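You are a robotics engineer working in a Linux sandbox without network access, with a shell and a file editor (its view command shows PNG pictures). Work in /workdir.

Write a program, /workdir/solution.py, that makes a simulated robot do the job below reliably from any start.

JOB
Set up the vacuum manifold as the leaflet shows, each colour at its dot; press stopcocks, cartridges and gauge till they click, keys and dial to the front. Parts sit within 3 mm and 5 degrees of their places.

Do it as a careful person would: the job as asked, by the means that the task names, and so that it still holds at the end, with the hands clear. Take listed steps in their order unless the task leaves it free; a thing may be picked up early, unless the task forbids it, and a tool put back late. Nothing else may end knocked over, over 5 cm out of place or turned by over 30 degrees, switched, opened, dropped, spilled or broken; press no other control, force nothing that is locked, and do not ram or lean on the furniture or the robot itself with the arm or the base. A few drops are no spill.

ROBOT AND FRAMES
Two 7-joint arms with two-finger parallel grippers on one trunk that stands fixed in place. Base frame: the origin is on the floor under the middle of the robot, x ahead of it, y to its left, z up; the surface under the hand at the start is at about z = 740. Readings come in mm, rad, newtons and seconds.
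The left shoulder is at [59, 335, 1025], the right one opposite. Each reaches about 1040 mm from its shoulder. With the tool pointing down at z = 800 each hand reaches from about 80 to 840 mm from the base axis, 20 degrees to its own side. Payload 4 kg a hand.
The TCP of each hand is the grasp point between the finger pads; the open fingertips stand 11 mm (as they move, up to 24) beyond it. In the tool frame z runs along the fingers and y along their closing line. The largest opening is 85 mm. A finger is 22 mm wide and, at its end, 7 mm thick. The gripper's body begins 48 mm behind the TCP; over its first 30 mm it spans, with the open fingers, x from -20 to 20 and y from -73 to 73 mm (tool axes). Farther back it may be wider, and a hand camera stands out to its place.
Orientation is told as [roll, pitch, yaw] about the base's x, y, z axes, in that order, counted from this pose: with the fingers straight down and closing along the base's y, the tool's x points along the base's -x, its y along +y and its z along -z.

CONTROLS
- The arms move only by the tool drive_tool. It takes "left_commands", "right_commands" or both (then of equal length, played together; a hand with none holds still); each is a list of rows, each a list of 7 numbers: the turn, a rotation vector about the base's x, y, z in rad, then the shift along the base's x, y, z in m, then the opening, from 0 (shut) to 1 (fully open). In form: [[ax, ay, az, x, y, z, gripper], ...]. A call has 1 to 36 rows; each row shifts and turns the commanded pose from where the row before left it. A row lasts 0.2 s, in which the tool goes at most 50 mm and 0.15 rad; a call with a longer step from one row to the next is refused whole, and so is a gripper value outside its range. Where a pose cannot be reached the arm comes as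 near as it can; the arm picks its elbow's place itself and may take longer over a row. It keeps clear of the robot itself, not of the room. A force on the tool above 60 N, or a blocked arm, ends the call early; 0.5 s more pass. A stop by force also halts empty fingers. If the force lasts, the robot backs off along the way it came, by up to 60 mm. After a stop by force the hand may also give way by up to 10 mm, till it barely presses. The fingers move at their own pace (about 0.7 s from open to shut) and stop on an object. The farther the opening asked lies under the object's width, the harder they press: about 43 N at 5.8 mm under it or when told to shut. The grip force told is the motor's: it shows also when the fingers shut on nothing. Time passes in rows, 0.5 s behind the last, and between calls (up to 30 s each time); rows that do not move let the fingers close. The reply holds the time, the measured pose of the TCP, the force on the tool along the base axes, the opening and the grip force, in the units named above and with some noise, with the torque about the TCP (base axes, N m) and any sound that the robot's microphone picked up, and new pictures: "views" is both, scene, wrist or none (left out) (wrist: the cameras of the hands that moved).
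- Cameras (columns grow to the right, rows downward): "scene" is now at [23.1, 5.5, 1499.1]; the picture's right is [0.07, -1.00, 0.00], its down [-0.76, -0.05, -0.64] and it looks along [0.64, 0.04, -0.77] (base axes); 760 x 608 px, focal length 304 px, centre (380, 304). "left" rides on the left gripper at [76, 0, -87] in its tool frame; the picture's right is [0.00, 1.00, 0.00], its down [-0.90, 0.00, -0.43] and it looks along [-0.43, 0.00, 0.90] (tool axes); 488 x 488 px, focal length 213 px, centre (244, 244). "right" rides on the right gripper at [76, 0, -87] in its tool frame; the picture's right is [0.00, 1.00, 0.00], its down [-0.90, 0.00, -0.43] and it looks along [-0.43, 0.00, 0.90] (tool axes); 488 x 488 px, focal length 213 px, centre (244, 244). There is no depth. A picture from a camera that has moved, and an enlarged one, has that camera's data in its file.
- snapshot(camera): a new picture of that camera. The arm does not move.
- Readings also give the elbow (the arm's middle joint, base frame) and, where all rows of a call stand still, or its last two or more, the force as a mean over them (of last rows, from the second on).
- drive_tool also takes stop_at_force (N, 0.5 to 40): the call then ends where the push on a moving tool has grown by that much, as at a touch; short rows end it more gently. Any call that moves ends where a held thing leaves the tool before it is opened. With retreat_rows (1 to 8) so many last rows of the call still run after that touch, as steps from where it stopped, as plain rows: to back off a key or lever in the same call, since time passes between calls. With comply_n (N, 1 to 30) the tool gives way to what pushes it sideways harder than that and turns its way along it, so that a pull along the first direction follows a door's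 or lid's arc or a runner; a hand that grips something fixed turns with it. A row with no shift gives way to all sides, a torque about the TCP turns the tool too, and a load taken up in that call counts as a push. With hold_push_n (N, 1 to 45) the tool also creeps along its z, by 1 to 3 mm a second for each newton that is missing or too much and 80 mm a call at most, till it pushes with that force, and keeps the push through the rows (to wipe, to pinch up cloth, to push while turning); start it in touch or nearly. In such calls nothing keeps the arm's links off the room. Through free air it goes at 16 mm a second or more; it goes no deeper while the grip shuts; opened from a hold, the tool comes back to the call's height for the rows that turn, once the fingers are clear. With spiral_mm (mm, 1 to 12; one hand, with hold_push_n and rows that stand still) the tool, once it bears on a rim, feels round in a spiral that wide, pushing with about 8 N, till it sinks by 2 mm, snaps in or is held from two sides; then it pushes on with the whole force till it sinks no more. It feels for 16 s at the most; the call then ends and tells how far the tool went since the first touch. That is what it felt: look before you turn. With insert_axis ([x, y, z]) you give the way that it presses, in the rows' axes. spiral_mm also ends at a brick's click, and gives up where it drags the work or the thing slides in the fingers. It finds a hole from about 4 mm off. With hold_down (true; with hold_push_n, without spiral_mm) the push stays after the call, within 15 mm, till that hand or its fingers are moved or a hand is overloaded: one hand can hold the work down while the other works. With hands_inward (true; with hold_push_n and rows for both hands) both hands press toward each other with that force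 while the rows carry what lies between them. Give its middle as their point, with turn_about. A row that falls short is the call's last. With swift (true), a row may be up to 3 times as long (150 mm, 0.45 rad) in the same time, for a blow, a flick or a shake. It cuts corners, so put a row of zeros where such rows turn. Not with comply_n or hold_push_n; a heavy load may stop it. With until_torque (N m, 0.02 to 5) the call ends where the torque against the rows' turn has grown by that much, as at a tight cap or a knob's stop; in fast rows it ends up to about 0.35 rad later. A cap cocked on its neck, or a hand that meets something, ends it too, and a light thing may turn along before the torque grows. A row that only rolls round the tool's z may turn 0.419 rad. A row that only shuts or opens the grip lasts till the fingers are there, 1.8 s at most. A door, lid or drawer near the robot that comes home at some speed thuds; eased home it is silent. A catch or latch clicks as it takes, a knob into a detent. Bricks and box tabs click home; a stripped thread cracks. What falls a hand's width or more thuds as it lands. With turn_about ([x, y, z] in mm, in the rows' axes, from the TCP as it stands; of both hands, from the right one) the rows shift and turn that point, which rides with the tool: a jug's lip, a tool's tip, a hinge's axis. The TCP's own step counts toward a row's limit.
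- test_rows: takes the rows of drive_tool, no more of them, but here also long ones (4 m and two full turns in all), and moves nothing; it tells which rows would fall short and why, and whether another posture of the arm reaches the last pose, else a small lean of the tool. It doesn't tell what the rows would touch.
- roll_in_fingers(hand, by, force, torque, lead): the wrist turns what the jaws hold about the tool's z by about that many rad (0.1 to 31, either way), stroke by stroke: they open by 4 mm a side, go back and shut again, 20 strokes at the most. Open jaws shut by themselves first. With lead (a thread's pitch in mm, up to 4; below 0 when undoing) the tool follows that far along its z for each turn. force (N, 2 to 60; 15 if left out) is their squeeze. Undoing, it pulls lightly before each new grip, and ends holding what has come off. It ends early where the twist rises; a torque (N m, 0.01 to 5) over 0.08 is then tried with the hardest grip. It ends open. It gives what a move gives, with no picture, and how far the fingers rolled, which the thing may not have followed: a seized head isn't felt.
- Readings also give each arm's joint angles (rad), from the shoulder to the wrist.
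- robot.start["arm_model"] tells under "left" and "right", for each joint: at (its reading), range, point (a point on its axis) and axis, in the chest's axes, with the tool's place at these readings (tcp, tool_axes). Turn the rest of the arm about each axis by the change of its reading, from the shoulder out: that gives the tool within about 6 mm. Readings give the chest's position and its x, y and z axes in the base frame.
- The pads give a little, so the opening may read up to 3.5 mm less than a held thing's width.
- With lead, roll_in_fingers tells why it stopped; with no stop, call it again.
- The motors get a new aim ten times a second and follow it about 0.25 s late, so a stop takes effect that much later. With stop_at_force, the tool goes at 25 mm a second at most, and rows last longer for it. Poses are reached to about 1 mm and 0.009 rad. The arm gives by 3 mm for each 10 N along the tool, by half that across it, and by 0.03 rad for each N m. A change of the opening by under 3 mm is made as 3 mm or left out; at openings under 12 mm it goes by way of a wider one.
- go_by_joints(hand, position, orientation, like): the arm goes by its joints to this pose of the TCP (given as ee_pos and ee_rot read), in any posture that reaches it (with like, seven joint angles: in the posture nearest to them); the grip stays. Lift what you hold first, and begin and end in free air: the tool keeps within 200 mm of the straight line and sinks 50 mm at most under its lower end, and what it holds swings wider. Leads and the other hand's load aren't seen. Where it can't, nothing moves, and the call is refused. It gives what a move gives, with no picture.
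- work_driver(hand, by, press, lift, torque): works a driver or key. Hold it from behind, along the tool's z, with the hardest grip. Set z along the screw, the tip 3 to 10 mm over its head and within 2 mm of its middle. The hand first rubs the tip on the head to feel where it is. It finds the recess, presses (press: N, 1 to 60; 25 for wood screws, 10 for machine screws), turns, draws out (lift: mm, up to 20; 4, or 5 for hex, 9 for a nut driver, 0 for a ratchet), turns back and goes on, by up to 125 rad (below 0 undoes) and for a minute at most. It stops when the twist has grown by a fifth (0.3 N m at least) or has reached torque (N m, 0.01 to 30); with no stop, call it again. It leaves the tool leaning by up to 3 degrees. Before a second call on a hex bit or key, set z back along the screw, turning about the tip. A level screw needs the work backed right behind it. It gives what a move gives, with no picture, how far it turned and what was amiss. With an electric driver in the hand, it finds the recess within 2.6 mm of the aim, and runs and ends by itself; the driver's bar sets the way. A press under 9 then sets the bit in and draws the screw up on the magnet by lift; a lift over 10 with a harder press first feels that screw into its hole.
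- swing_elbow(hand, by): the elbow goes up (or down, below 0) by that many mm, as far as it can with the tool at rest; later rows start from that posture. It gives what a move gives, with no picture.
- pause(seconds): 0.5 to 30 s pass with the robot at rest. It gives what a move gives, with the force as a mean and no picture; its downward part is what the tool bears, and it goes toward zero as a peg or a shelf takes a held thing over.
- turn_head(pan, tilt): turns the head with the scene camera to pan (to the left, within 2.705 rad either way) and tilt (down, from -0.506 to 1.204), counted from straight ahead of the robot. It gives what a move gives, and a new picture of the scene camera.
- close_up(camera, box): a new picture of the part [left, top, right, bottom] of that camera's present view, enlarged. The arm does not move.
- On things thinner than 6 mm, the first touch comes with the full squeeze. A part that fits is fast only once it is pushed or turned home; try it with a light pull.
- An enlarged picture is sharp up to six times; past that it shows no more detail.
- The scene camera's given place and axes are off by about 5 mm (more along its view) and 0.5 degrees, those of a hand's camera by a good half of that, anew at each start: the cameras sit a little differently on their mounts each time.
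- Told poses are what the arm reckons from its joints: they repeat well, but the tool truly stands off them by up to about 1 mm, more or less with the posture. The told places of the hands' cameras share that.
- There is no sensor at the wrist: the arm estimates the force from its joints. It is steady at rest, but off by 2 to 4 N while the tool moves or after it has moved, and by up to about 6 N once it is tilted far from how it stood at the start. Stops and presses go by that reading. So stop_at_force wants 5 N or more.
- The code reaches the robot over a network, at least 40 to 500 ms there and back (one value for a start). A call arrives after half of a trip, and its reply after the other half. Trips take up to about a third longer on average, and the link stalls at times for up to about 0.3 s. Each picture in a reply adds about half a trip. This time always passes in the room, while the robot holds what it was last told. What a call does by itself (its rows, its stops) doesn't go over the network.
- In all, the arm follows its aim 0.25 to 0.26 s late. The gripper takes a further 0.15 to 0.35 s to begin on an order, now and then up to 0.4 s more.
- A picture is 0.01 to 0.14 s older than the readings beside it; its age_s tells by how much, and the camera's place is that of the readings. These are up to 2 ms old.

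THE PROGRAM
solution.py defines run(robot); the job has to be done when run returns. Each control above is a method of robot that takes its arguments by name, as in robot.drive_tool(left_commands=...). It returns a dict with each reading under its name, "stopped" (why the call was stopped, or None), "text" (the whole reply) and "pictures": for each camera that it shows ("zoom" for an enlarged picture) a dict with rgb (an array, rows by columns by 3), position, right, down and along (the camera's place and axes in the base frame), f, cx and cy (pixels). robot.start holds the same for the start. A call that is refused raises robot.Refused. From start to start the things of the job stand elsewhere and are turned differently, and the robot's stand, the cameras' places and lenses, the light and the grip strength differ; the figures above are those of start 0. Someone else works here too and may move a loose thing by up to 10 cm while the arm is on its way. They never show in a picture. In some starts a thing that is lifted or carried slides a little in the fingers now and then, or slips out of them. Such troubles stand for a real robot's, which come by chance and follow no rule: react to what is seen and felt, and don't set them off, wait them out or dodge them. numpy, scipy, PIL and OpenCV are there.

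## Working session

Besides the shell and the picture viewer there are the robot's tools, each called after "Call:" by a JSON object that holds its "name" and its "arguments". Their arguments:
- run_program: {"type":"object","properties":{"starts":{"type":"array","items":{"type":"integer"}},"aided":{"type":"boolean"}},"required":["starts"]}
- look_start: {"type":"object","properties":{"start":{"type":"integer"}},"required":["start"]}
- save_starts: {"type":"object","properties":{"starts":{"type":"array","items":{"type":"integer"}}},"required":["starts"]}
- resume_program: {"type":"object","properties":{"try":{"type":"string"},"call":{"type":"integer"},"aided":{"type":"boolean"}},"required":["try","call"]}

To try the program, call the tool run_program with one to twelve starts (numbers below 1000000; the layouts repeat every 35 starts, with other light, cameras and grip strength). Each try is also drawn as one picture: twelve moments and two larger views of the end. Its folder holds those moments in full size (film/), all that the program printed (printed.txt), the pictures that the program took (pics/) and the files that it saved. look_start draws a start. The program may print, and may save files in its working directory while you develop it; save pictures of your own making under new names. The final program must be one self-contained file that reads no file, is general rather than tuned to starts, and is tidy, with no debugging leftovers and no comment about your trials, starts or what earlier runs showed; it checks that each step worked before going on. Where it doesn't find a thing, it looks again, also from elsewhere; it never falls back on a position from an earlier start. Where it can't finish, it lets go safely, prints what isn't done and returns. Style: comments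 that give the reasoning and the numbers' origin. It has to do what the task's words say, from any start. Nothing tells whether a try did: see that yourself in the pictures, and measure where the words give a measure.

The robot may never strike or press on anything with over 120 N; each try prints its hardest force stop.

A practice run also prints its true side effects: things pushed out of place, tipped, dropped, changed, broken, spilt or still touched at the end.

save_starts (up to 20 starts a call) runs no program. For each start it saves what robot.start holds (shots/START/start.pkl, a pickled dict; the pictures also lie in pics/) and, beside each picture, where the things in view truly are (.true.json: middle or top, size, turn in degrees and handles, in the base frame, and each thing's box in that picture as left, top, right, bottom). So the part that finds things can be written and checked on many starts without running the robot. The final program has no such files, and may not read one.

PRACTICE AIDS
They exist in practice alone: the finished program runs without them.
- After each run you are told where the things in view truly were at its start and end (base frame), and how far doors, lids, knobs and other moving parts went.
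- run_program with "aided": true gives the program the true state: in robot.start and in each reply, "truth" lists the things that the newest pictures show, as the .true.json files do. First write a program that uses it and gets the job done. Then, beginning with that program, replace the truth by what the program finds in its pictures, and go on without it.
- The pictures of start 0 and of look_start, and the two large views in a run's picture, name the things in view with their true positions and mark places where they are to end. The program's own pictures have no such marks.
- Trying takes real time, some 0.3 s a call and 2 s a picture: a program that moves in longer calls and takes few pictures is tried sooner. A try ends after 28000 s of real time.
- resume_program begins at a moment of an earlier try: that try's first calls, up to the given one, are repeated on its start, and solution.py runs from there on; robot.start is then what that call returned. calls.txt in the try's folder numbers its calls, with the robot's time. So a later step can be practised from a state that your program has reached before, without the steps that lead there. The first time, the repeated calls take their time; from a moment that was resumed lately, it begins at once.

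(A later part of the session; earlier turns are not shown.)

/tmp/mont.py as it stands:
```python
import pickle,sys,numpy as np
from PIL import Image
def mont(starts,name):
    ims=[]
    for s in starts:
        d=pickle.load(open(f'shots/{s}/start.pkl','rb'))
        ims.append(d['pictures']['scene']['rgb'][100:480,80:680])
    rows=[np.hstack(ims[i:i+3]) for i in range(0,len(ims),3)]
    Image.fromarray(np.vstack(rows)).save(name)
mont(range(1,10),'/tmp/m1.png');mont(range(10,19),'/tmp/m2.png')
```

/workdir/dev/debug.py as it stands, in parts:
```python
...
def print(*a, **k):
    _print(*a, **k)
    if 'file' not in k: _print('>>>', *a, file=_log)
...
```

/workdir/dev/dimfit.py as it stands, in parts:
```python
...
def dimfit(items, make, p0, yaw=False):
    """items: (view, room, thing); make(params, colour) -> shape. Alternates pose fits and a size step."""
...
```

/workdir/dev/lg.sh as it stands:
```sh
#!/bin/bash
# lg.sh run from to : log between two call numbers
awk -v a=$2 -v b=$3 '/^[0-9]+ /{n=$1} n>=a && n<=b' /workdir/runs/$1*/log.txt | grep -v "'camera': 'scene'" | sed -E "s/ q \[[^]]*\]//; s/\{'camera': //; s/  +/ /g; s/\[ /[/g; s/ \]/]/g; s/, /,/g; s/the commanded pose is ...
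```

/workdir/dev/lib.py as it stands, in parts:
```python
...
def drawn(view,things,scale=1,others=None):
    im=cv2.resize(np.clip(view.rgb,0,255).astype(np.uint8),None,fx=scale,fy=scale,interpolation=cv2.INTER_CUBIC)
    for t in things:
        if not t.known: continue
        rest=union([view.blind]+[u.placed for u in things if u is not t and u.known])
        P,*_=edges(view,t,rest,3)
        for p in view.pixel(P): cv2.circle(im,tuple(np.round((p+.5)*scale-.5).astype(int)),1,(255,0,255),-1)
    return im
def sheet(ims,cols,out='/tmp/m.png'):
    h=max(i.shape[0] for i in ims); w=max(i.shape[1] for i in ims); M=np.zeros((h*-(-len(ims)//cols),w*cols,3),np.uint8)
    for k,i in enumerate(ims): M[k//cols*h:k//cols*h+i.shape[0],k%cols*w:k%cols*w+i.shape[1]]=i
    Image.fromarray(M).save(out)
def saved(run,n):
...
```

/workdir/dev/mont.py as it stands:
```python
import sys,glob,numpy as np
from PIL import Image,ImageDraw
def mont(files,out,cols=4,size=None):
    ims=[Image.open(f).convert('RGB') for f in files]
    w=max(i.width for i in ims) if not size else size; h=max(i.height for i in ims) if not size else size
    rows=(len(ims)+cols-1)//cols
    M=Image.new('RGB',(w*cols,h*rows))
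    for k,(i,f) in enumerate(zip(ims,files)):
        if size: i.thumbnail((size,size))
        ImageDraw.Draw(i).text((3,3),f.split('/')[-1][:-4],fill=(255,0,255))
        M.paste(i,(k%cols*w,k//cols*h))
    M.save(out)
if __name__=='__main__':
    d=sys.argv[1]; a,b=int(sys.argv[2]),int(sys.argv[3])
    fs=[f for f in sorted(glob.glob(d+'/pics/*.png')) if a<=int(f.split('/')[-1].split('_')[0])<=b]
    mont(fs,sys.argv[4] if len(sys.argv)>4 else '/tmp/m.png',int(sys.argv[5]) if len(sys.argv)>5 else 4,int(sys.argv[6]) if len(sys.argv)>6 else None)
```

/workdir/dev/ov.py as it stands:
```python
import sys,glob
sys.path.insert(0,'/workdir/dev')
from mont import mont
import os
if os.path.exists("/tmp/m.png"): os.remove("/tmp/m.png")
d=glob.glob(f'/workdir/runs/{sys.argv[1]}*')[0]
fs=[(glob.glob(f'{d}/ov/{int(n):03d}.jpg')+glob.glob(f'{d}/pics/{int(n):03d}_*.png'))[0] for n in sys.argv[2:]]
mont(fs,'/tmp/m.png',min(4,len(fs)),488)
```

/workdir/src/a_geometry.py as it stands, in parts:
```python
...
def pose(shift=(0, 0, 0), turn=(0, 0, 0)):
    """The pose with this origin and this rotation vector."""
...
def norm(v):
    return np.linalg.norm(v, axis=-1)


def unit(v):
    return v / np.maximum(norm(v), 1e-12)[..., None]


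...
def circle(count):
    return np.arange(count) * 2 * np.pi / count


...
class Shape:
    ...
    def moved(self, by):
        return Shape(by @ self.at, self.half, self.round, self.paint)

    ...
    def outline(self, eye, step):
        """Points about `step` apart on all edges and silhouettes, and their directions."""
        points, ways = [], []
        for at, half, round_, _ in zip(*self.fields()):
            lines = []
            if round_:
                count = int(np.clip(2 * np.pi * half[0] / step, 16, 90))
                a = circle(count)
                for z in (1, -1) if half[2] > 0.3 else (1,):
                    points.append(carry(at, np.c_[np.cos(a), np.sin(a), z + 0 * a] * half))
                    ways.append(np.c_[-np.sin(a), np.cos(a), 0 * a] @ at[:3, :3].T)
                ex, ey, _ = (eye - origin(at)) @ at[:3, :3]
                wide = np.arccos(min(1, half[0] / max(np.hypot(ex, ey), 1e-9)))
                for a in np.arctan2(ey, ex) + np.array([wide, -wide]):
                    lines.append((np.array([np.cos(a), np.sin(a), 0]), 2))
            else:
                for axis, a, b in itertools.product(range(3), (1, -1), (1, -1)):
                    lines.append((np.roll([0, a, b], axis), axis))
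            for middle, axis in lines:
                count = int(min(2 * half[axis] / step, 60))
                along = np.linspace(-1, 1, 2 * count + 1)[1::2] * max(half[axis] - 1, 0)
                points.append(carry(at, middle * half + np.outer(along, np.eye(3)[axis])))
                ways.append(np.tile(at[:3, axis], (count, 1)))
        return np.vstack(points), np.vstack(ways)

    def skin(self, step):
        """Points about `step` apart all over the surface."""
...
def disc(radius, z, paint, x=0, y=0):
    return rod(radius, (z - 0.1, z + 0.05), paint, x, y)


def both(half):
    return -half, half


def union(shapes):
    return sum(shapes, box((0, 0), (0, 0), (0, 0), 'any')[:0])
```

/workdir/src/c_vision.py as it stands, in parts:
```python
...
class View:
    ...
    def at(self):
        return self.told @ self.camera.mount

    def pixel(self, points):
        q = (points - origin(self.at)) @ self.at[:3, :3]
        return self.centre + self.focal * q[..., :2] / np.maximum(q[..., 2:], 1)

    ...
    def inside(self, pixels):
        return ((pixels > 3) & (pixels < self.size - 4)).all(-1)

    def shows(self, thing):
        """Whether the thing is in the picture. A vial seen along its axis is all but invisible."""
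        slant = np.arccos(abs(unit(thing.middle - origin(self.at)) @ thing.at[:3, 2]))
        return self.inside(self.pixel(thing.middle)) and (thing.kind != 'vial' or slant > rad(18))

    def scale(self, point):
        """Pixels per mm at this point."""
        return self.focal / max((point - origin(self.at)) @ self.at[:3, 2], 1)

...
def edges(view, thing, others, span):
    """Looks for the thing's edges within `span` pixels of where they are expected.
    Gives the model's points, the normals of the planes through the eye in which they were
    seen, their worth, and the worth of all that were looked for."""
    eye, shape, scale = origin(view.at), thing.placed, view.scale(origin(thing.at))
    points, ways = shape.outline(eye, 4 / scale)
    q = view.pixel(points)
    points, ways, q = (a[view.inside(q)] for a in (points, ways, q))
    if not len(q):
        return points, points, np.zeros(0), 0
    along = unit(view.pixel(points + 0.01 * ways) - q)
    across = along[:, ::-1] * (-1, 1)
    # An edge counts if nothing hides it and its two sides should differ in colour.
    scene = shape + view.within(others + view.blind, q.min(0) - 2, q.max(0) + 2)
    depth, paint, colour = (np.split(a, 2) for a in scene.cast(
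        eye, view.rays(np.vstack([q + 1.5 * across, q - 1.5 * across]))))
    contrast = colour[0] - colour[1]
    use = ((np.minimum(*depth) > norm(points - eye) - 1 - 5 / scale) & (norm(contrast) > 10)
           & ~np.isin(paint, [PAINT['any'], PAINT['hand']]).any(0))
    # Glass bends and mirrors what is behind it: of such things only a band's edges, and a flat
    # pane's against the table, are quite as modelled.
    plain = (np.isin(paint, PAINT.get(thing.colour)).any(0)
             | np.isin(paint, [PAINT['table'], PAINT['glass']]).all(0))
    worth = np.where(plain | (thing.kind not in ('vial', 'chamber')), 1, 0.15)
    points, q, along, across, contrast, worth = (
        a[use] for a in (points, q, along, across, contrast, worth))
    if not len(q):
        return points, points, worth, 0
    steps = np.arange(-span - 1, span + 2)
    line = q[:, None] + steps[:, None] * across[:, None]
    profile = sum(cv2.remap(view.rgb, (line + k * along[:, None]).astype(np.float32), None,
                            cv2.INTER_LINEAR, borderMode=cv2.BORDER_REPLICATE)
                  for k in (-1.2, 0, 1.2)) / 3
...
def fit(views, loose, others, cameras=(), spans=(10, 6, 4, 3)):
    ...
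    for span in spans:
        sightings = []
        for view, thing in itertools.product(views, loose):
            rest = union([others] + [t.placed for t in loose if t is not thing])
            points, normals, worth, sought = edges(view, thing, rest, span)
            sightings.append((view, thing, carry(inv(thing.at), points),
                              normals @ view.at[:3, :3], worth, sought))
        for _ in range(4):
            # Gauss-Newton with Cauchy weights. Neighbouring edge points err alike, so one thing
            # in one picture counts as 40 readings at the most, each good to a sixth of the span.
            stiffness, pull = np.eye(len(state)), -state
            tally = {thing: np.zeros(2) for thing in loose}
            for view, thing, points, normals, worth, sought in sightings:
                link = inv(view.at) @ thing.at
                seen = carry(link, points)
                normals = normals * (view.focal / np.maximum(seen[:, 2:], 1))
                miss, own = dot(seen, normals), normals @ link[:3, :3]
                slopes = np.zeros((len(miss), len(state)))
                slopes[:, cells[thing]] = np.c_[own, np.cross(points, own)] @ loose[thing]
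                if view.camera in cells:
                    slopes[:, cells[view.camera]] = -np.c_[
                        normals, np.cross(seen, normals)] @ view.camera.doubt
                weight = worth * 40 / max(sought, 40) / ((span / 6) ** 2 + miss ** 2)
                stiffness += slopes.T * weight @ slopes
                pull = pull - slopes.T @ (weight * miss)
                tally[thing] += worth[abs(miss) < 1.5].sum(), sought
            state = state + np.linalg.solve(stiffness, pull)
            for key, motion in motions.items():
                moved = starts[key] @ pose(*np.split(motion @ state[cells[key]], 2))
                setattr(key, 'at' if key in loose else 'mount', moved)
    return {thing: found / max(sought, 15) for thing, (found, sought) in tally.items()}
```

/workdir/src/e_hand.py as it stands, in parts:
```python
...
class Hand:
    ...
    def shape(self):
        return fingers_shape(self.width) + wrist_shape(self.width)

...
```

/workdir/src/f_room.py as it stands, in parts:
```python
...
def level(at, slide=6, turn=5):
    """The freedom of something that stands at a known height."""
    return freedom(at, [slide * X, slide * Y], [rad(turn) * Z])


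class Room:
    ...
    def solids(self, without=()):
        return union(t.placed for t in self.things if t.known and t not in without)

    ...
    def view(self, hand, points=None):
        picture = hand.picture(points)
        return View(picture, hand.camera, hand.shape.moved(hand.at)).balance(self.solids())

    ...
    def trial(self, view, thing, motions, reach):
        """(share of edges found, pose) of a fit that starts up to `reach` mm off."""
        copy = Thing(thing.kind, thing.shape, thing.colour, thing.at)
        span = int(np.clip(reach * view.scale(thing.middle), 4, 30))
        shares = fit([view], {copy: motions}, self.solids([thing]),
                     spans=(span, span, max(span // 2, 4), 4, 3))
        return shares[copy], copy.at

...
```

```bash
cd /workdir && ls runs; ls runs/020*/ runs/020*/ov | tr '\n' ' ' | cut -c1-2500; echo; dev/lg.sh 020 330 400 | cut -c1-160
```

```text
002_start0
003_start0
004_start0
005_start0
006_start0
007_start0
008_start0
009_start0
010_start0
011_start3
012_start1
012_start12
012_start14
012_start18
012_start2
012_start5
012_start9
013_start0
014_start0
015_start0
016_start0
017_start0
018_start0
019_start0
020_start0
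021_start0
runs/020_start0/: calls.txt film film.png log.txt ov pics printed.txt solution.py  runs/020_start0/ov: 011.jpg 011.pkl 013.jpg 013.pkl 015.jpg 015.pkl 017.jpg 017.pkl 020.jpg 020.pkl 022.jpg 022.pkl 025.jpg 025.pkl 028.jpg 028.pkl 030.jpg 030.pkl 033.jpg 033.pkl 036.jpg 036.pkl 039.jpg 039.pkl 044.jpg 044.pkl 047.jpg 047.pkl 049.jpg 049.pkl 055.jpg 055.pkl 058.jpg 058.pkl 062.jpg 062.pkl 068.jpg 068.pkl 071.jpg 071.pkl 073.jpg 073.pkl 076.jpg 076.pkl 079.jpg 079.pkl 082.jpg 082.pkl 087.jpg 087.pkl 090.jpg 090.pkl 092.jpg 092.pkl 098.jpg 098.pkl 102.jpg 102.pkl 105.jpg 105.pkl 112.jpg 112.pkl 115.jpg 115.pkl 117.jpg 117.pkl 122.jpg 122.pkl 126.jpg 126.pkl 129.jpg 129.pkl 134.jpg 134.pkl 136.jpg 136.pkl 138.jpg 138.pkl 144.jpg 144.pkl 147.jpg 147.pkl 151.jpg 151.pkl 159.jpg 159.pkl 161.jpg 161.pkl 163.jpg 163.pkl 166.jpg 166.pkl 169.jpg 169.pkl 171.jpg 171.pkl 174.jpg 174.pkl 179.jpg 179.pkl 181.jpg 181.pkl 183.jpg 183.pkl 188.jpg 188.pkl 191.jpg 191.pkl 194.jpg 194.pkl 206.jpg 206.pkl 208.jpg 208.pkl 210.jpg 210.pkl 213.jpg 213.pkl 217.jpg 217.pkl 220.jpg 220.pkl 231.jpg 231.pkl 233.jpg 233.pkl 235.jpg 235.pkl 242.jpg 242.pkl 245.jpg 245.pkl 249.jpg 249.pkl 251.jpg 251.pkl 267.jpg 267.pkl 270.jpg 270.pkl 272.jpg 272.pkl 279.jpg 279.pkl 282.jpg 282.pkl 286.jpg 286.pkl 298.jpg 298.pkl 300.jpg 300.pkl 302.jpg 302.pkl 305.jpg 305.pkl 308.jpg 308.pkl 312.jpg 312.pkl 328.jpg 328.pkl 330.jpg 330.pkl 332.jpg 332.pkl 338.jpg 338.pkl 341.jpg 341.pkl 345.jpg 345.pkl 352.jpg 352.pkl 355.jpg 355.pkl 365.jpg 365.pkl 367.jpg 367.pkl 369.jpg 369.pkl 374.jpg 374.pkl 377.jpg 377.pkl 381.jpg 381.pkl 398.jpg 398.pkl 401.jpg 401.pkl 403.jpg 403.pkl 410.jpg 410.pkl 412.jpg 412.pkl 414.jpg 414.pkl 418.jpg 418.pkl 421.jpg 421.pkl 423.jpg 423.pkl 425.jpg 425.pkl 432.jpg 432.pkl 434.jpg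 434.pkl 436.jpg 436.pkl 439.jpg 439.pkl 448.jpg 448.pkl 450.jpg 450.pkl 452.jpg 452.pkl 455.jpg 455.pkl 

330 snapshot 'right'}
 fit gauge q0.00 d [0. 0. 0.] [0. 0. 0.] at [593.7 -266.8 747.] -94.9 
 search gauge 121 0.99 [598.7 -267.8 747.]
 fit gauge q0.93 d [-0.9 -0.6 0.] [0. 0. 1.] at [597.8 -268.5 747.] -93.9 
== plan gauge cpu39
 plan right cost 0.0 width 16 lean 0 direct
331 t619 r drive 5 [4.4 -1.4 -31.3] at [597.9,-269.0,848.0] F [-2.1,0.7,3.6] w 24.3 0.0
332 close_up 'right','box': [161,155,323,317]}
 fit gauge q0.87 d [0.1 3.7 0.] [0. 0. -0.4] at [598. -264.8 747.] -94.4 
333 t620 r drive 1 [0.1 4.2 0.2] at [598.6,-264.1,848.3] F [-1.7,-0.3,2.6] w 24.3 0.0
334 t621 r drive 1 [-0.6 -0.7 -0.1] at [597.3,-264.6,847.8] F [-1.7,-0.3,2.4] w 24.3 0.0
335 t622 r drive 1 [0.7 -0.2 0.4] at [598.4,-265.2,847.9] F [-2.0,-0.1,2.8] w 24.3 0.0
336 t624 r drive 9 [0. 0. -44.5] at [598.4,-265.1,803.9] F [-1.7,0.1,1.4] w 24.3 0.0
337 t626 r drive 1 [0. 0. 0.] at [598.4,-265.1,804.0] F [-2.1,0.1,1.2] w 16.0 42.7
338 close_up 'right','box': [161,188,323,350]}
 fit gauge q0.42 d [1.4 -1.6 0.] [-0. 0. -0.3] at [599.8 -266.4 747.] -94.6 
 fit gauge q0.63 d [0.1 -3.1 1.] [1.2 -0.1 -2.6] at [598.5 -267.9 748.] -96.9 
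339 t627 r drive 3 [0. 0. 13.5] at [598.6,-265.1,818.1] F [-0.8,-0.1,2.4] w 16.0 43.5
== approach right cpu40
340 t633 r drive 28 [-126.7 341.4 100.9] at [471.4,76.2,918.6] F [-1.4,0.3,-0.5] w 16.0 42.6
341 close_up 'right','box': [159,182,321,344]}
 fit plate q0.62 d [0.3 -0.2 0.] [0. 0. 0.1] at [561.7 88.7 819.] -171.9 | err [1.7 -0.3 0.] yaw 0 tilt 0/0
 fit gauge q0.18 d [0.3 -0.2 -0.1] [0. -0. -0.2] at [468.9 75.7 862.4] -174.7 
 fit gauge q0.68 d [7.2 0.6 -0.7] [0.7 -5. 1.8] at [475.8 76.4 861.9] -172.7 
342 t634 r drive 1 [-1.4 -0.1 1.3] at [470.1,76.8,920.8] F [-1.4,0.3,0.1] w 16.0 42.6
343 t635 r drive 1 [-0.1 -0.7 -0.9] at [470.5,74.9,918.7] F [-2.1,0.4,-0.4] w 16.0 42.8
344 t636 r drive 3 [0. 0. -11.] at [469.7,75.3,907.7] F [-2.3,0.0,1.2] w 16.0 43.2
345 close_up 'right','box': [160,177,322,339]}
 fit plate q0.60 d [0.4 -0. 0.] [0. 0. -0.] at [562.1 88.7 819.] -171.9 | err [2.1 -0.3 0.] yaw 0 tilt 0/0
 search plate 21 0.18 [561.7 88.7 819.]
 fit plate q0.59 d [0.4 -0. 0.] [0. 0. -0.] at [562.1 88.7 819.] -171.9 | err [2.1 -0.3 0.] yaw 0 tilt 0/0
 fit gauge q0.59 d [0.6 -0.2 -0.3] [-0. -0.1 1.9] at [469.6 74.4 850.5] -172.9 
 fit gauge q0.67 d [0.8 0.1 -1.1] [0. -0.6 1.1] at [469.8 74.7 849.7] -173.7 
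== enter right cpu40
346 t638 r drive 1 [0.3 1. 0.5] at [470.4,76.4,907.7] F [-1.4,-0.5,0.8] w 16.0 42.9
347 t639 r drive 9 [0. 0. -16.] at [470.6,76.3,907.4] F [-1.8,-0.3,1.5] w 16.0 43.0 stopped in row 5 (right hand): the force on the tool changed by as much as w
348 t656 r drive 1 [0. 0. 0.] at [467.1,76.4,907.4] F [0.5,-1.1,8.3] w 16.0 42.4 the right tool went since the first touch: [-3.6,0.1,0.0]
349 t657 r drive 1 [0.5 -0.2 4.7] at [466.7,76.1,907.4] F [0.2,0.0,2.9] w 16.0 42.9
350 t658 r drive 2 [0. 0. 13.5] at [466.6,76.9,920.1] F [-0.4,-0.2,-0.4] w 16.0 42.9
>>> the gauge does not go in
== approach right cpu40
351 t660 r drive 5 [3.4 -0.6 0.1] at [469.4,75.9,920.5] F [-1.4,0.7,-0.7] w 16.0 43.3
352 close_up 'right','box': [160,173,323,336]}
 fit plate q0.69 d [-0.5 0.2 0.] [0. 0. -0.2] at [561.6 88.9 819.] -172.1 | err [1.6 -0.1 0.] yaw -0 tilt 0/0
 fit gauge q0.63 d [-0.3 -0.6 0.] [-0. 0.1 1.5] at [468.7 74.4 863.3] -172.8 
 fit gauge q0.59 d [-1.5 -0.1 0.3] [-0.1 1.6 -0.2] at [467.5 74.9 863.6] -174.4 
353 t661 r drive 1 [0.3 1.4 -0.2] at [470.0,77.5,920.5] F [-1.4,0.0,1.2] w 16.0 42.6
354 t662 r drive 3 [0. 0. -11.] at [470.2,77.2,909.1] F [-1.4,0.0,-0.1] w 16.0 42.8
355 close_up 'right','box': [161,177,323,339]}
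 fit plate q0.56 d [0.4 -0. 0.] [0. 0. 0.] at [562. 88.9 819.] -172.0 | err [2. -0.1 0.] yaw -0 tilt 0/0
 search plate 21 0.16 [565.6 89.9 819.]
 fit plate q0.58 d [-3.6 -1. 0.] [0. 0. 0.] at [562. 88.9 819.] -172.0 | err [2. -0.1 0.] yaw -0 tilt 0/0
 fit gauge q0.68 d [0.1 0.1 -0.2] [0. -0. -0.] at [470.1 75.4 851.7] -174.5 
 fit gauge q0.64 d [0.9 0.5 0.4] [0.1 -1. -1.] at [470.8 75.8 852.3] -175.5 
== enter right cpu41
356 t664 r drive 9 [0. 0. -17.2] at [470.0,77.4,907.5] F [-2.0,0.0,1.1] w 16.0 43.0 stopped in row 5 (right hand): the force on the tool changed by as much as w
357 t671 r drive 1 [0. 0. 0.] at [475.0,76.4,899.9] F [-1.8,1.6,2.5] w 16.0 43.0 the right tool went since the first touch: [4.8,-0.8,-7.4] stopped in row 1 (ri
== press right cpu41
358 t672 r drive 2 [-0.1 0.3 -3.] at [475.0,76.5,899.6] F [-2.8,0.5,6.4] w 16.0 42.3
359 t673 r drive 2 [-0.3 0.1 -3.] at [475.1,76.8,899.0] F [-3.4,-0.3,11.2] w 16.0 42.6
360 t674 r drive 2 [-0.4 -0.1 -3.] at [474.8,77.7,898.2] F [-4.5,-1.4,13.5] w 16.0 43.0 heard: snap
361 t675 r drive 2 [-0.9 -0.4 8.6] at [473.7,76.7,898.9] F [-0.5,1.8,0.4] w 16.0 42.6
362 t676 r drive 1 [0. 0. 0.] at [473.8,76.8,898.8] F [-1.5,1.7,1.2] w 23.7 0.0
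363 t678 r drive 4 [0. 0. 44.3] at [473.7,76.7,943.2] F [-1.2,-0.4,1.4] w 23.7 0.0
>>> gauge clicked True
== check right gauge cpu41
364 t683 r drive 23 [-50.8 -50.3 -12.3] at [422.5,26.4,931.2] F [-0.4,0.5,2.0] w 23.7 0.0
365 close_up 'right','box': [215,124,377,286]}
 fit plate q0.85 d [0.3 0.1 0.] [0. 0. 0.1] at [562.3 89. 819.] -171.9 | err [1.3 0. 0.] yaw 0 tilt 0/0
 fit gauge q0.89 d [-0. 0.3 -0.3] [0.3 0.5 -4.9] at [473.2 76.7 838.2] -176.9 
>>> gauge [-0. -0.3 -0.3] [-0.3 -0.4 -4.9] 5.0
== install black cartridge cpu42
== pick black cartridge cpu42
== plan black cartridge cpu42
 plan right cost 0.1 width 20.6 lean 8 direct
366 t687 r drive 16 [178.1 -331.5 -91.4] at [600.4,-305.1,839.5] F [0.8,1.1,1.8] w 28.8 0.0
367 snapshot 'right'}
 fit black cartridge q0.85 d [1.1 1.2 0.] [0. 0. -0.] at [701.6 -303.9 748.5] 86.3 
== plan black cartridge cpu42
 plan right cost 0.1 width 20.6 lean 8 direct
368 t690 r drive 7 [100.2 -1.8 9.] at [700.3,-306.7,848.1] F [-1.6,-0.3,1.8] w 28.8 0.0
369 close_up 'right','box': [163,166,325,328]}
 fit black cartridge q0.66 d [-0.1 0.1 0.] [0. 0. 4.9] at [701.5 -303.8 748.5] 91.2 
370 t691 r drive 1 [0.4 -0.2 0.4] at [700.8,-307.1,849.6] F [0.0,-0.5,1.2] w 28.8 0.0
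371 t692 r drive 6 [0. 0. -25.6] at [700.8,-307.1,822.8] F [0.3,0.3,1.4] w 28.8 0.0
372 t693 r drive 1 [-0.1 0.2 1.2] at [701.2,-307.3,824.8] F [-0.4,-0.6,2.0] w 28.8 0.1
373 t694 r drive 1 [0. 0. 0.] at [701.0,-307.2,824.5] F [-0.4,-0.6,2.0] w 20.8 42.6
374 close_up 'right','box': [162,175,324,337]}
 fit black cartridge q0.43 d [1.1 -0.2 0.] [0. -0. -0.] at [702.9 -304.1 748.5] 91.2 
 fit black cartridge q0.49 d [0.9 0.4 1.6] [-0.2 0. -1.] at [702.7 -303.5 750.1] 90.2 
375 t696 r drive 3 [0. 0. 12.] at [700.7,-307.1,836.8] F [-0.4,0.7,0.5] w 20.8 43.0
== approach right cpu42
376 t703 r drive 32 [-185.2 386. 150.5] at [515.5,79.5,987.2] F [-0.5,0.7,1.9] w 20.8 42.5
377 close_up 'right','box': [160,173,322,335]}
 fit plate q0.86 d [0. -0.1 0.] [0. 0. -0.1] at [562.4 88.9 819.] -172.0 | err [1.4 -0.1 0.] yaw 0 tilt 0/0
 fit black cartridge q0.44 d [0.4 -0.8 0.1] [-0.4 -0.1 -0.7] at [515.7 82.8 913.] 111.4 
 fit black cartridge q0.43 d [0.6 -1.8 1.9] [-2.8 -0.4 -0.6] at [515.9 81.8 914.7] 111.6 
378 t704 r drive 1 [0. -0.7 0.1] at [515.7,78.1,987.1] F [-0.7,0.7,2.3] w 20.8 42.9
379 t705 r drive 1 [-0.2 0.7 0.2] at [515.8,79.6,988.1] F [-0.4,1.1,1.5] w 20.8 42.4
380 t707 r drive 8 [0. 0. -37.3] at [515.6,79.5,950.0] F [-1.0,0.2,1.6] w 20.8 42.7
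381 close_up 'right','box': [160,174,322,336]}
 fit plate q0.71 d [-0.3 -0. 0.] [0. 0. -0.] at [562.1 88.9 819.] -172.0 | err [1.1 -0.1 0.] yaw -0 tilt 0/0
 fit black cartridge q0.52 d [0.2 -0.7 0.1] [-0.3 -0. -0.4] at [515.8 82.9 875.8] 111.3 
 fit black cartridge q0.49 d [0.3 -1.3 1.1] [-1.8 -0.2 -0.3] at [516. 82.2 876.8] 111.3 
== enter right cpu43
382 t708 r drive 1 [-0.5 -0.3 -1.2] at [514.7,79.5,949.0] F [-0.1,-0.9,1.8] w 20.8 42.6
383 t710 r drive 8 [0. 0. -15.2] at [515.1,79.6,943.9] F [-0.5,0.1,1.3] w 20.5 42.8 stopped in row 8 (right hand): the force on the tool changed by as much as w
384 t728 r drive 1 [0. 0. 0.] at [520.0,79.2,939.8] F [-4.2,1.0,9.4] w 19.8 42.8 the right tool went since the first touch: [4.5,-0.2,-4.2]
== press right cpu43
385 t728 r drive 2 [-0.8 0.4 -3.] at [519.8,79.1,939.8] F [-3.7,0.2,12.1] w 19.8 42.5
386 t730 r drive 2 [-0.7 0.2 -3.] at [520.3,79.3,939.5] F [-2.7,-1.2,16.0] w 19.8 42.8
387 t731 r drive 2 [-0.5 -0.1 -3.] at [521.3,79.6,939.0] F [-2.2,-1.1,19.9] w 19.8 42.8
388 t732 r drive 2 [-0.4 -0. -3.] at [521.3,79.5,938.5] F [-1.1,-0.7,22.1] w 19.8 43.2
389 t732 r drive 2 [-0.2 0. -3.] at [522.5,79.6,938.2] F [0.1,-0.8,25.6] w 19.8 42.7
390 t734 r drive 2 [0. 0. -3.] at [523.1,79.7,937.8] F [-0.2,-0.8,29.5] w 19.8 42.8
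391 t734 r drive 2 [-0. 0. -3.] at [523.2,80.1,937.6] F [0.0,-1.0,32.2] w 19.8 42.4
392 t735 r drive 2 [0. -0. -3.] at [522.2,80.7,933.4] F [-1.6,-1.5,32.2] w 19.8 42.6
393 t737 r drive 3 [-0.4 -0.2 19.2] at [521.1,78.8,933.4] F [1.9,1.9,6.6] w 19.8 42.7
394 t737 r drive 1 [0.6 0.8 3.] at [520.0,78.4,933.5] F [1.2,1.8,3.1] w 19.8 42.6
395 t738 r drive 1 [0. 0. 0.] at [519.1,77.1,932.5] F [-0.9,-0.9,2.2] w 28.5 0.0
396 t740 r drive 3 [0. 0. 33.3] at [519.3,77.7,965.9] F [-0.2,0.2,0.3] w 28.5 0.1
>>> black cartridge clicked False
== check right black cartridge cpu43
397 t742 r drive 7 [-54.6 -45.5 -11.6] at [464.1,31.5,953.7] F [-0.2,-1.0,1.4] w 28.5 0.0
398 close_up 'right','box': [215,119,377,281]}
 fit plate q0.77 d [-0.9 -0.5 0.] [0. 0. 0.1] at [561.1 88.4 819.] -171.9 | err [1.1 -0.6 0.] yaw 0 tilt 0/0
 fit black cartridge q0.23 d [0. -0.2 1.9] [0.2 -2. -0.] at [513.9 81.5 864.9] 113.1 
>>> the black cartridge does not show in its place
== pick black cartridge cpu43
== plan black cartridge cpu43
 plan left cost 0.0 width 20.6 lean 0 direct
399 t748 r drive 23 [-44.1 -361.5 46.3] at [420.7,-329.1,999.6] F [-0.5,1.9,-0.1] w 28.5 0.1
400 t752 l drive 20 [133.5 -528.3 -46.2] at [513.6,31.9,954.0] F [2.6,-0.2,1.5] w 28.5 0.0
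```

```bash
cd /workdir && python3 dev/ov.py 020 332 338 341 345 369 374 377 381
```

```text
(no output)
```

View /tmp/m.png

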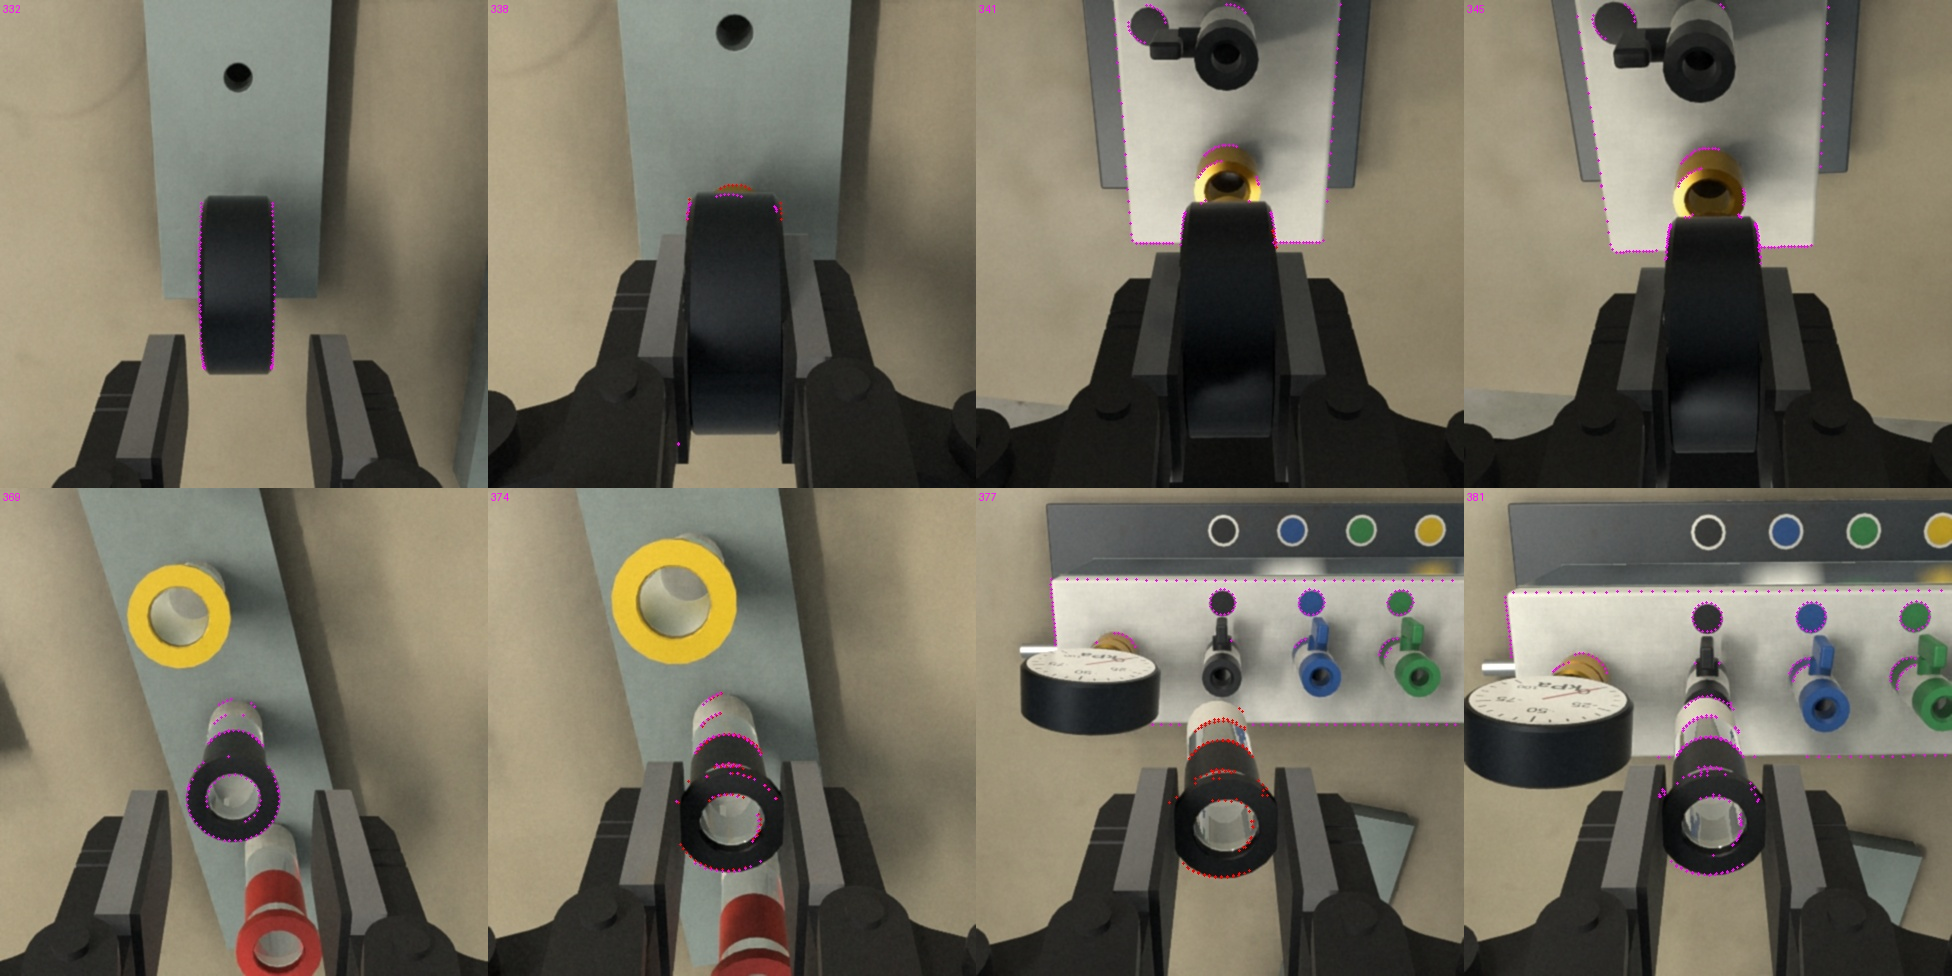

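```bash
cd /workdir && python3 dev/bench.py 020 15 400 2 2>&1 | tail -40 > /tmp/before.txt
python3 - <<'E'
import re
p='/workdir/src/a_geometry.py'; s=open(p).read()
s=s.replace('''        """Points about `step` apart on all edges and silhouettes, and their directions."""
        points, ways = [], []
''','''        """Points about `step` apart on all edges and silhouettes, their directions, and the
        radius with which the surface curves away from each."""
        points, ways, curves = [], [], []
''')
s=s.replace('''                    ways.append(np.c_[-np.sin(a), np.cos(a), 0 * a] @ at[:3, :3].T)
''','''                    ways.append(np.c_[-np.sin(a), np.cos(a), 0 * a] @ at[:3, :3].T)
                    curves += [0] * count
''')
s=s.replace('''                ways.append(np.tile(at[:3, axis], (count, 1)))
        return np.vstack(points), np.vstack(ways)
''','''                ways.append(np.tile(at[:3, axis], (count, 1)))
                curves += [half[0] * round_] * count
        return np.vstack(points), np.vstack(ways), np.array(curves)
''')
open(p,'w').write(s)
p='/workdir/src/c_vision.py'; s=open(p).read()
s=s.replace('''    points, ways = shape.outline(eye, 4 / scale)
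    q = view.pixel(points)
    points, ways, q = (a[view.inside(q)] for a in (points, ways, q))
''','''    points, ways, curves = shape.outline(eye, 4 / scale)
    q = view.pixel(points)
    points, ways, curves, q = (a[view.inside(q)] for a in (points, ways, curves, q))
''')
s=s.replace('''    use = ((np.minimum(*depth) > norm(points - eye) - 1 - 5 / scale) & (norm(contrast) > 10)
''','''    bulge = np.sqrt(3 * curves / scale) / np.maximum(norm(np.cross(ways, unit(points - eye))), 0.1)
    use = ((np.minimum(*depth) > norm(points - eye) - 1 - 5 / scale - bulge) & (norm(contrast) > 10)
''')
s=s.replace('''    worth = np.where(plain | (thing.kind not in ('vial', 'chamber')), 1, 0.15)
''','''    worth = use * np.where(plain | (thing.kind not in ('vial', 'chamber')), 1, 0.15)
    # Points on parallel edges err alike, so each direction counts as 20 readings at the most.
    direction = abs(ways @ thing.at[:3, :3]).argmax(1)
    worth *= 20 / np.maximum(np.bincount(direction, worth, 3), 20)[direction]
''')
s=s.replace('''            # Gauss-Newton with Cauchy weights. Neighbouring edge points err alike, so one thing
            # in one picture counts as 40 readings at the most, each good to a sixth of the span.
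''','''            # Gauss-Newton with Cauchy weights; a reading is good to a sixth of the span.
''')
s=s.replace("weight = worth * 40 / max(sought, 40) / ((span / 6) ** 2 + miss ** 2)","weight = worth / ((span / 6) ** 2 + miss ** 2)")
s=s.replace("found / max(sought, 15)","found / max(sought, 10)")
open(p,'w').write(s)
E
python3 dev/bench.py 020 15 400 2 2>&1 | tail -40 > /tmp/after.txt; grep -v '^   ' /tmp/before.txt; echo; cat /tmp/after.txt
```

```text
('base', 0) 26 score [0.01 0.09 0.26 0.48 0.68] q [0.09 0.45 0.81 0.94 0.99] err [1.3 2.8 9.7]
('base', 1) 24 score [-0.34 -0.2  -0.03  0.07  0.1 ] q [0.   0.07 0.12 0.25 0.38]
('cartridge', 0) 6 score [0.19 0.2  0.29 0.4  0.43] q [0.19 0.43 0.82 0.92 0.99] err [ 1.9  9.2 16.2]
('cartridge in', 0) 1 score [0. 0. 0. 0. 0.] q [0.15 0.15 0.15 0.15 0.15] err [18. 18. 18.]
('chamber', 0) 2 score [0.14 0.16 0.21 0.27 0.28] q [0.95 0.95 0.97 0.98 0.98] err [10.8 14.6 15.5]
('chamber', 1) 1 score [0.12 0.12 0.12 0.12 0.12] q [0.01 0.01 0.01 0.01 0.01]
('chamber in', 0) 13 score [0.   0.05 0.2  0.33 0.43] q [0.   0.   0.61 0.91 1.  ] err [3.2 5.5 9. ]
('gauge', 0) 3 score [0.82 0.82 0.83 0.92 0.94] q [0.8  0.81 0.88 0.89 0.9 ] err [2.3 3.3 3.5]
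('gauge in', 0) 3 score [0.   0.   0.   0.07 0.08] q [0.68 0.72 0.87 0.96 0.99] err [1.4 1.6 1.6]
('plate', 0) 1 score [0.63 0.63 0.63 0.63 0.63] q [0.9 0.9 0.9 0.9 0.9] err [0.5 0.5 0.5]
('plate', 1) 1 score [-0.14 -0.14 -0.14 -0.14 -0.14] q [0.05 0.05 0.05 0.05 0.05]
('plate in', 0) 10 score [0.12 0.14 0.19 0.41 0.42] q [0.41 0.58 0.74 0.77 0.85] err [0.6 1.9 2.5]
('rack', 0) 8 score [0.1  0.16 0.34 0.54 0.6 ] q [0.31 0.34 0.6  0.85 0.94] err [1.8 4.  7.3]
('rack', 1) 6 score [-0.27 -0.23  0.02  0.07  0.1 ] q [0.09 0.17 0.27 0.37 0.43]
('stopcock', 0) 27 score [0.14 0.26 0.42 0.48 0.56] q [0.18 0.49 0.89 0.98 0.98] err [1.3 7.  9.1]
('stopcock in', 0) 22 score [0.   0.   0.28 0.43 0.45] q [0.17 0.22 0.85 0.92 1.  ] err [ 1.3  5.7 14.2]
('vial in', 0) 25 score [-0.    0.    0.1   0.45  0.47] q [0.   0.14 0.53 0.95 0.97] err [ 4.2 11.9 18.3]

('base', 0) 26 score [0.01 0.09 0.26 0.48 0.68] q [0.18 0.52 0.83 0.94 0.99] err [1.2 3.3 9.7]
       [(np.float64(0.04), np.float64(0.18), 174, None), (np.float64(0.12), np.float64(0.48), 233, None), (np.float64(0.06), np.float64(0.63), 181, None)]
('base', 1) 24 score [-0.34 -0.2  -0.03  0.07  0.1 ] q [0.   0.05 0.13 0.23 0.36]
       [(np.float64(0.09), np.float64(0.23), 233, None), (np.float64(-0.04), np.float64(0.36), 249, None), (np.float64(0.08), np.float64(0.2), 169, None)]
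('cartridge', 0) 6 score [0.19 0.2  0.29 0.4  0.43] q [0.23 0.43 0.75 0.84 0.92] err [ 1.9  9.2 16. ]
       [(np.float64(0.19), np.float64(0.23), 208, 'yellow'), (np.float64(0.34), np.float64(0.63), 369, 'black'), (np.float64(0.21), np.float64(0.76), 208, 'green')]
('cartridge in', 0) 1 score [0. 0. 0. 0. 0.] q [0.19 0.19 0.19 0.19 0.19] err [17. 17. 17.]
       [(np.float64(0.0), np.float64(0.19), 398, 'black')]
('chamber', 0) 2 score [0.14 0.16 0.21 0.27 0.28] q [0.56 0.6  0.76 0.93 0.97] err [10.5 14.  14.9]
       [(np.float64(0.28), np.float64(0.56), 138, None), (np.float64(0.14), np.float64(0.97), 20, None)]
('chamber', 1) 1 score [0.12 0.12 0.12 0.12 0.12] q [0.03 0.03 0.03 0.03 0.03]
       [(np.float64(0.12), np.float64(0.03), 138, None)]
('chamber in', 0) 13 score [0.   0.05 0.2  0.33 0.43] q [0.   0.   0.7  0.94 1.  ] err [2.3 6.1 9.1]
       [(np.float64(0.0), np.float64(0.0), 174, None), (np.float64(0.19), np.float64(0.0), 282, None), (np.float64(0.43), np.float64(0.0), 308, None)]
('gauge', 0) 3 score [0.82 0.82 0.83 0.92 0.94] q [0.7  0.73 0.84 0.87 0.87] err [2.1 2.3 2.4]
       [(np.float64(0.82), np.float64(0.7), 302, None), (np.float64(0.83), np.float64(0.84), 208, None), (np.float64(0.94), np.float64(0.87), 332, None)]
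('gauge in', 0) 3 score [0.   0.   0.   0.07 0.08] q [0.78 0.8  0.87 0.92 0.93] err [0.9 1.1 1.1]
       [(np.float64(0.08), np.float64(0.78), 377, None), (np.float64(0.0), np.float64(0.87), 365, None), (np.float64(0.0), np.float64(0.93), 398, None)]
('plate', 0) 1 score [0.63 0.63 0.63 0.63 0.63] q [0.9 0.9 0.9 0.9 0.9] err [0.3 0.3 0.3]
       [(np.float64(0.63), np.float64(0.9), 163, None)]
('plate', 1) 1 score [-0.14 -0.14 -0.14 -0.14 -0.14] q [0.03 0.03 0.03 0.03 0.03]
       [(np.float64(-0.14), np.float64(0.03), 163, None)]
('plate in', 0) 10 score [0.12 0.14 0.19 0.41 0.42] q [0.56 0.65 0.72 0.8  0.85] err [0.6 1.9 2.5]
       [(np.float64(0.26), np.float64(0.56), 249, None), (np.float64(0.12), np.float64(0.7), 328, None), (np.float64(0.21), np.float64(0.69), 298, None)]
('rack', 0) 8 score [0.1  0.16 0.34 0.54 0.6 ] q [0.42 0.43 0.6  0.81 0.95] err [2.1 4.4 7.3]
       [(np.float64(0.33), np.float64(0.43), 272, None), (np.float64(0.18), np.float64(0.61), 242, None), (np.float64(0.37), np.float64(0.42), 369, None)]
('rack', 1) 6 score [-0.27 -0.23  0.02  0.07  0.1 ] q [0.09 0.14 0.25 0.42 0.45]
       [(np.float64(0.03), np.float64(0.45), 369, None), (np.float64(0.01), np.float64(0.4), 242, None), (np.float64(0.1), np.float64(0.19), 233, None)]
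('stopcock', 0) 27 score [0.14 0.26 0.42 0.48 0.56] q [0.26 0.5  0.89 0.95 0.98] err [1.2 7.  9.2]
       [(np.float64(0.14), np.float64(0.27), 242, 'yellow'), (np.float64(0.3), np.float64(0.26), 188, 'red'), (np.float64(0.27), np.float64(0.3), 213, 'black')]
('stopcock in', 0) 22 score [0.   0.   0.28 0.43 0.45] q [0.16 0.19 0.76 0.89 0.98] err [ 1.3  6.  12.6]
       [(np.float64(0.0), np.float64(0.16), 341, 'black'), (np.float64(0.0), np.float64(0.18), 328, 'black'), (np.float64(0.02), np.float64(0.31), 398, 'black')]
('vial in', 0) 25 score [-0.    0.    0.1   0.45  0.47] q [0.01 0.15 0.49 0.95 0.97] err [ 3.2 11.9 17.1]
       [(np.float64(-0.0), np.float64(0.01), 233, 'yellow'), (np.float64(0.01), np.float64(0.12), 159, 'black'), (np.float64(-0.0), np.float64(0.15), 233, 'red')]
```

```bash
cd /workdir && cat > /tmp/a.py <<'E'
exec(open('/workdir/dev/dimfit.py').read())
import os
ns=sorted(int(os.path.basename(f)[:3]) for f in glob.glob('/workdir/runs/020*/ov/*.pkl'))
items=[];gi=[]
for n in [n for n in ns if 180<n<375]:
    v,room=saved('020',n)
    for t in room.cartridges+[room.gauge]:
        if t.known and t.host and t.host.kind=='rack' and v.shows(t) and v.scale(t.middle)>1.2:
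            q,at=room.trial(v,t,level(t.at),4)
            if q>.4: t.at=at; (items if t.kind=='cartridge' else gi).append((v,room,t)); print(n,t.name,round(q,2),round(v.scale(t.middle),1), end='; ')
print()
def make(p,colour):
    r,z1,rb,z2,z3,rf,z4,z5,ri=p
    return union([rod(2.9, (0, 7), 'any'), rod(r, (7, z1), 'white'), rod(r, (z1, z2), 'frost'),
                  rod(rb, (z2, z3), colour), rod(r, (z3, z4), 'frost'),
                  rod(rf, (z4, z5), colour), disc(ri, z5, 'frost')])
dimfit(items,make,[8,23,8.1,37.5,53.5,10.3,59.5,62.5,6])
def mg(p,colour):
    zc,R,h,rd,rn,zn=p
    facing_front = pose((0, 0, zc), (np.pi / 2, 0, 0))
    case = rod(R, both(h), 'black') + disc(rd, h, 'white')
    return union([rod(4.8, (0, 8.5), 'any'), rod(rn, (8.5, zn), 'brass'), rod(3.7, (zn, 22), 'any'), case.moved(facing_front)])
for n in (365,377,381,398):
    v,room=saved('020',n); t=room.gauge; t.at=room.trial(v,t,level(t.at),3)[1]; gi.append((v,room,t))
dimfit(gi,mg,[43.2,22,8,20,8.2,18],True)
def crop(v,t,room):
    im=drawn(v,[t]); c=v.pixel(t.middle); r=int(45*v.scale(t.middle)); 
    s=360/(2*r); M=np.array([[s,0,180-s*c[0]],[0,s,180-s*c[1]]]); im=cv2.warpAffine(np.clip(v.rgb,0,255).astype(np.uint8),M,(360,360),flags=cv2.INTER_CUBIC)
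    P,*_=edges(v,t,room.solids([t]),3)
    for p in v.pixel(P): cv2.circle(im,tuple(np.round(p@M[:,:2].T+M[:,2]).astype(int)),1,(255,0,255),-1)
    return im
sheet([crop(v,t,room) for v,room,t in items[-9:]+gi[-6:]],5)
E
python3 /tmp/a.py
```

```text
208 yellow cartridge 0.68 1.7; 208 green cartridge 0.77 1.7; 208 blue cartridge 0.76 1.7; 208 gauge 0.84 1.4; 270 gauge 0.93 1.4; 300 green cartridge 0.7 1.2; 300 blue cartridge 0.76 1.4; 302 gauge 0.7 3.9; 305 gauge 0.42 4.5; 330 green cartridge 0.67 1.2; 330 blue cartridge 0.76 1.4; 332 gauge 0.87 3.8; 338 gauge 0.63 4.9; 367 red cartridge 0.72 1.3; 367 yellow cartridge 0.72 1.5; 367 green cartridge 0.72 1.6; 367 black cartridge 0.77 1.4; 369 red cartridge 0.74 3.5; 369 yellow cartridge 1.0 4.0; 369 black cartridge 0.63 3.7; 374 red cartridge 0.79 3.9; 374 yellow cartridge 0.8 4.7; 374 black cartridge 0.46 4.3; 
[ 7.68 21.74  7.88 35.83 51.63 10.5  58.47 61.4   6.01] q 0.72 17
[ 7.56 21.78  7.83 35.85 51.68 10.49 58.57 61.5   5.97] q 0.76 17
[ 7.47 21.81  7.77 35.88 51.72 10.49 58.71 61.62  5.96] q 0.77 17
[ 7.4  21.82  7.83 36.07 51.82 10.47 58.77 61.71  5.95] q 0.77 17
[43.78 21.83  7.91 19.99  8.15 17.39] q 0.78 10
[43.93 21.8   7.9  20.03  8.18 16.65] q 0.83 10
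[43.92 21.8   7.9  20.06  8.27 16.53] q 0.86 10
[43.82 21.81  7.9  20.09  8.39 16.5 ] q 0.86 10
```

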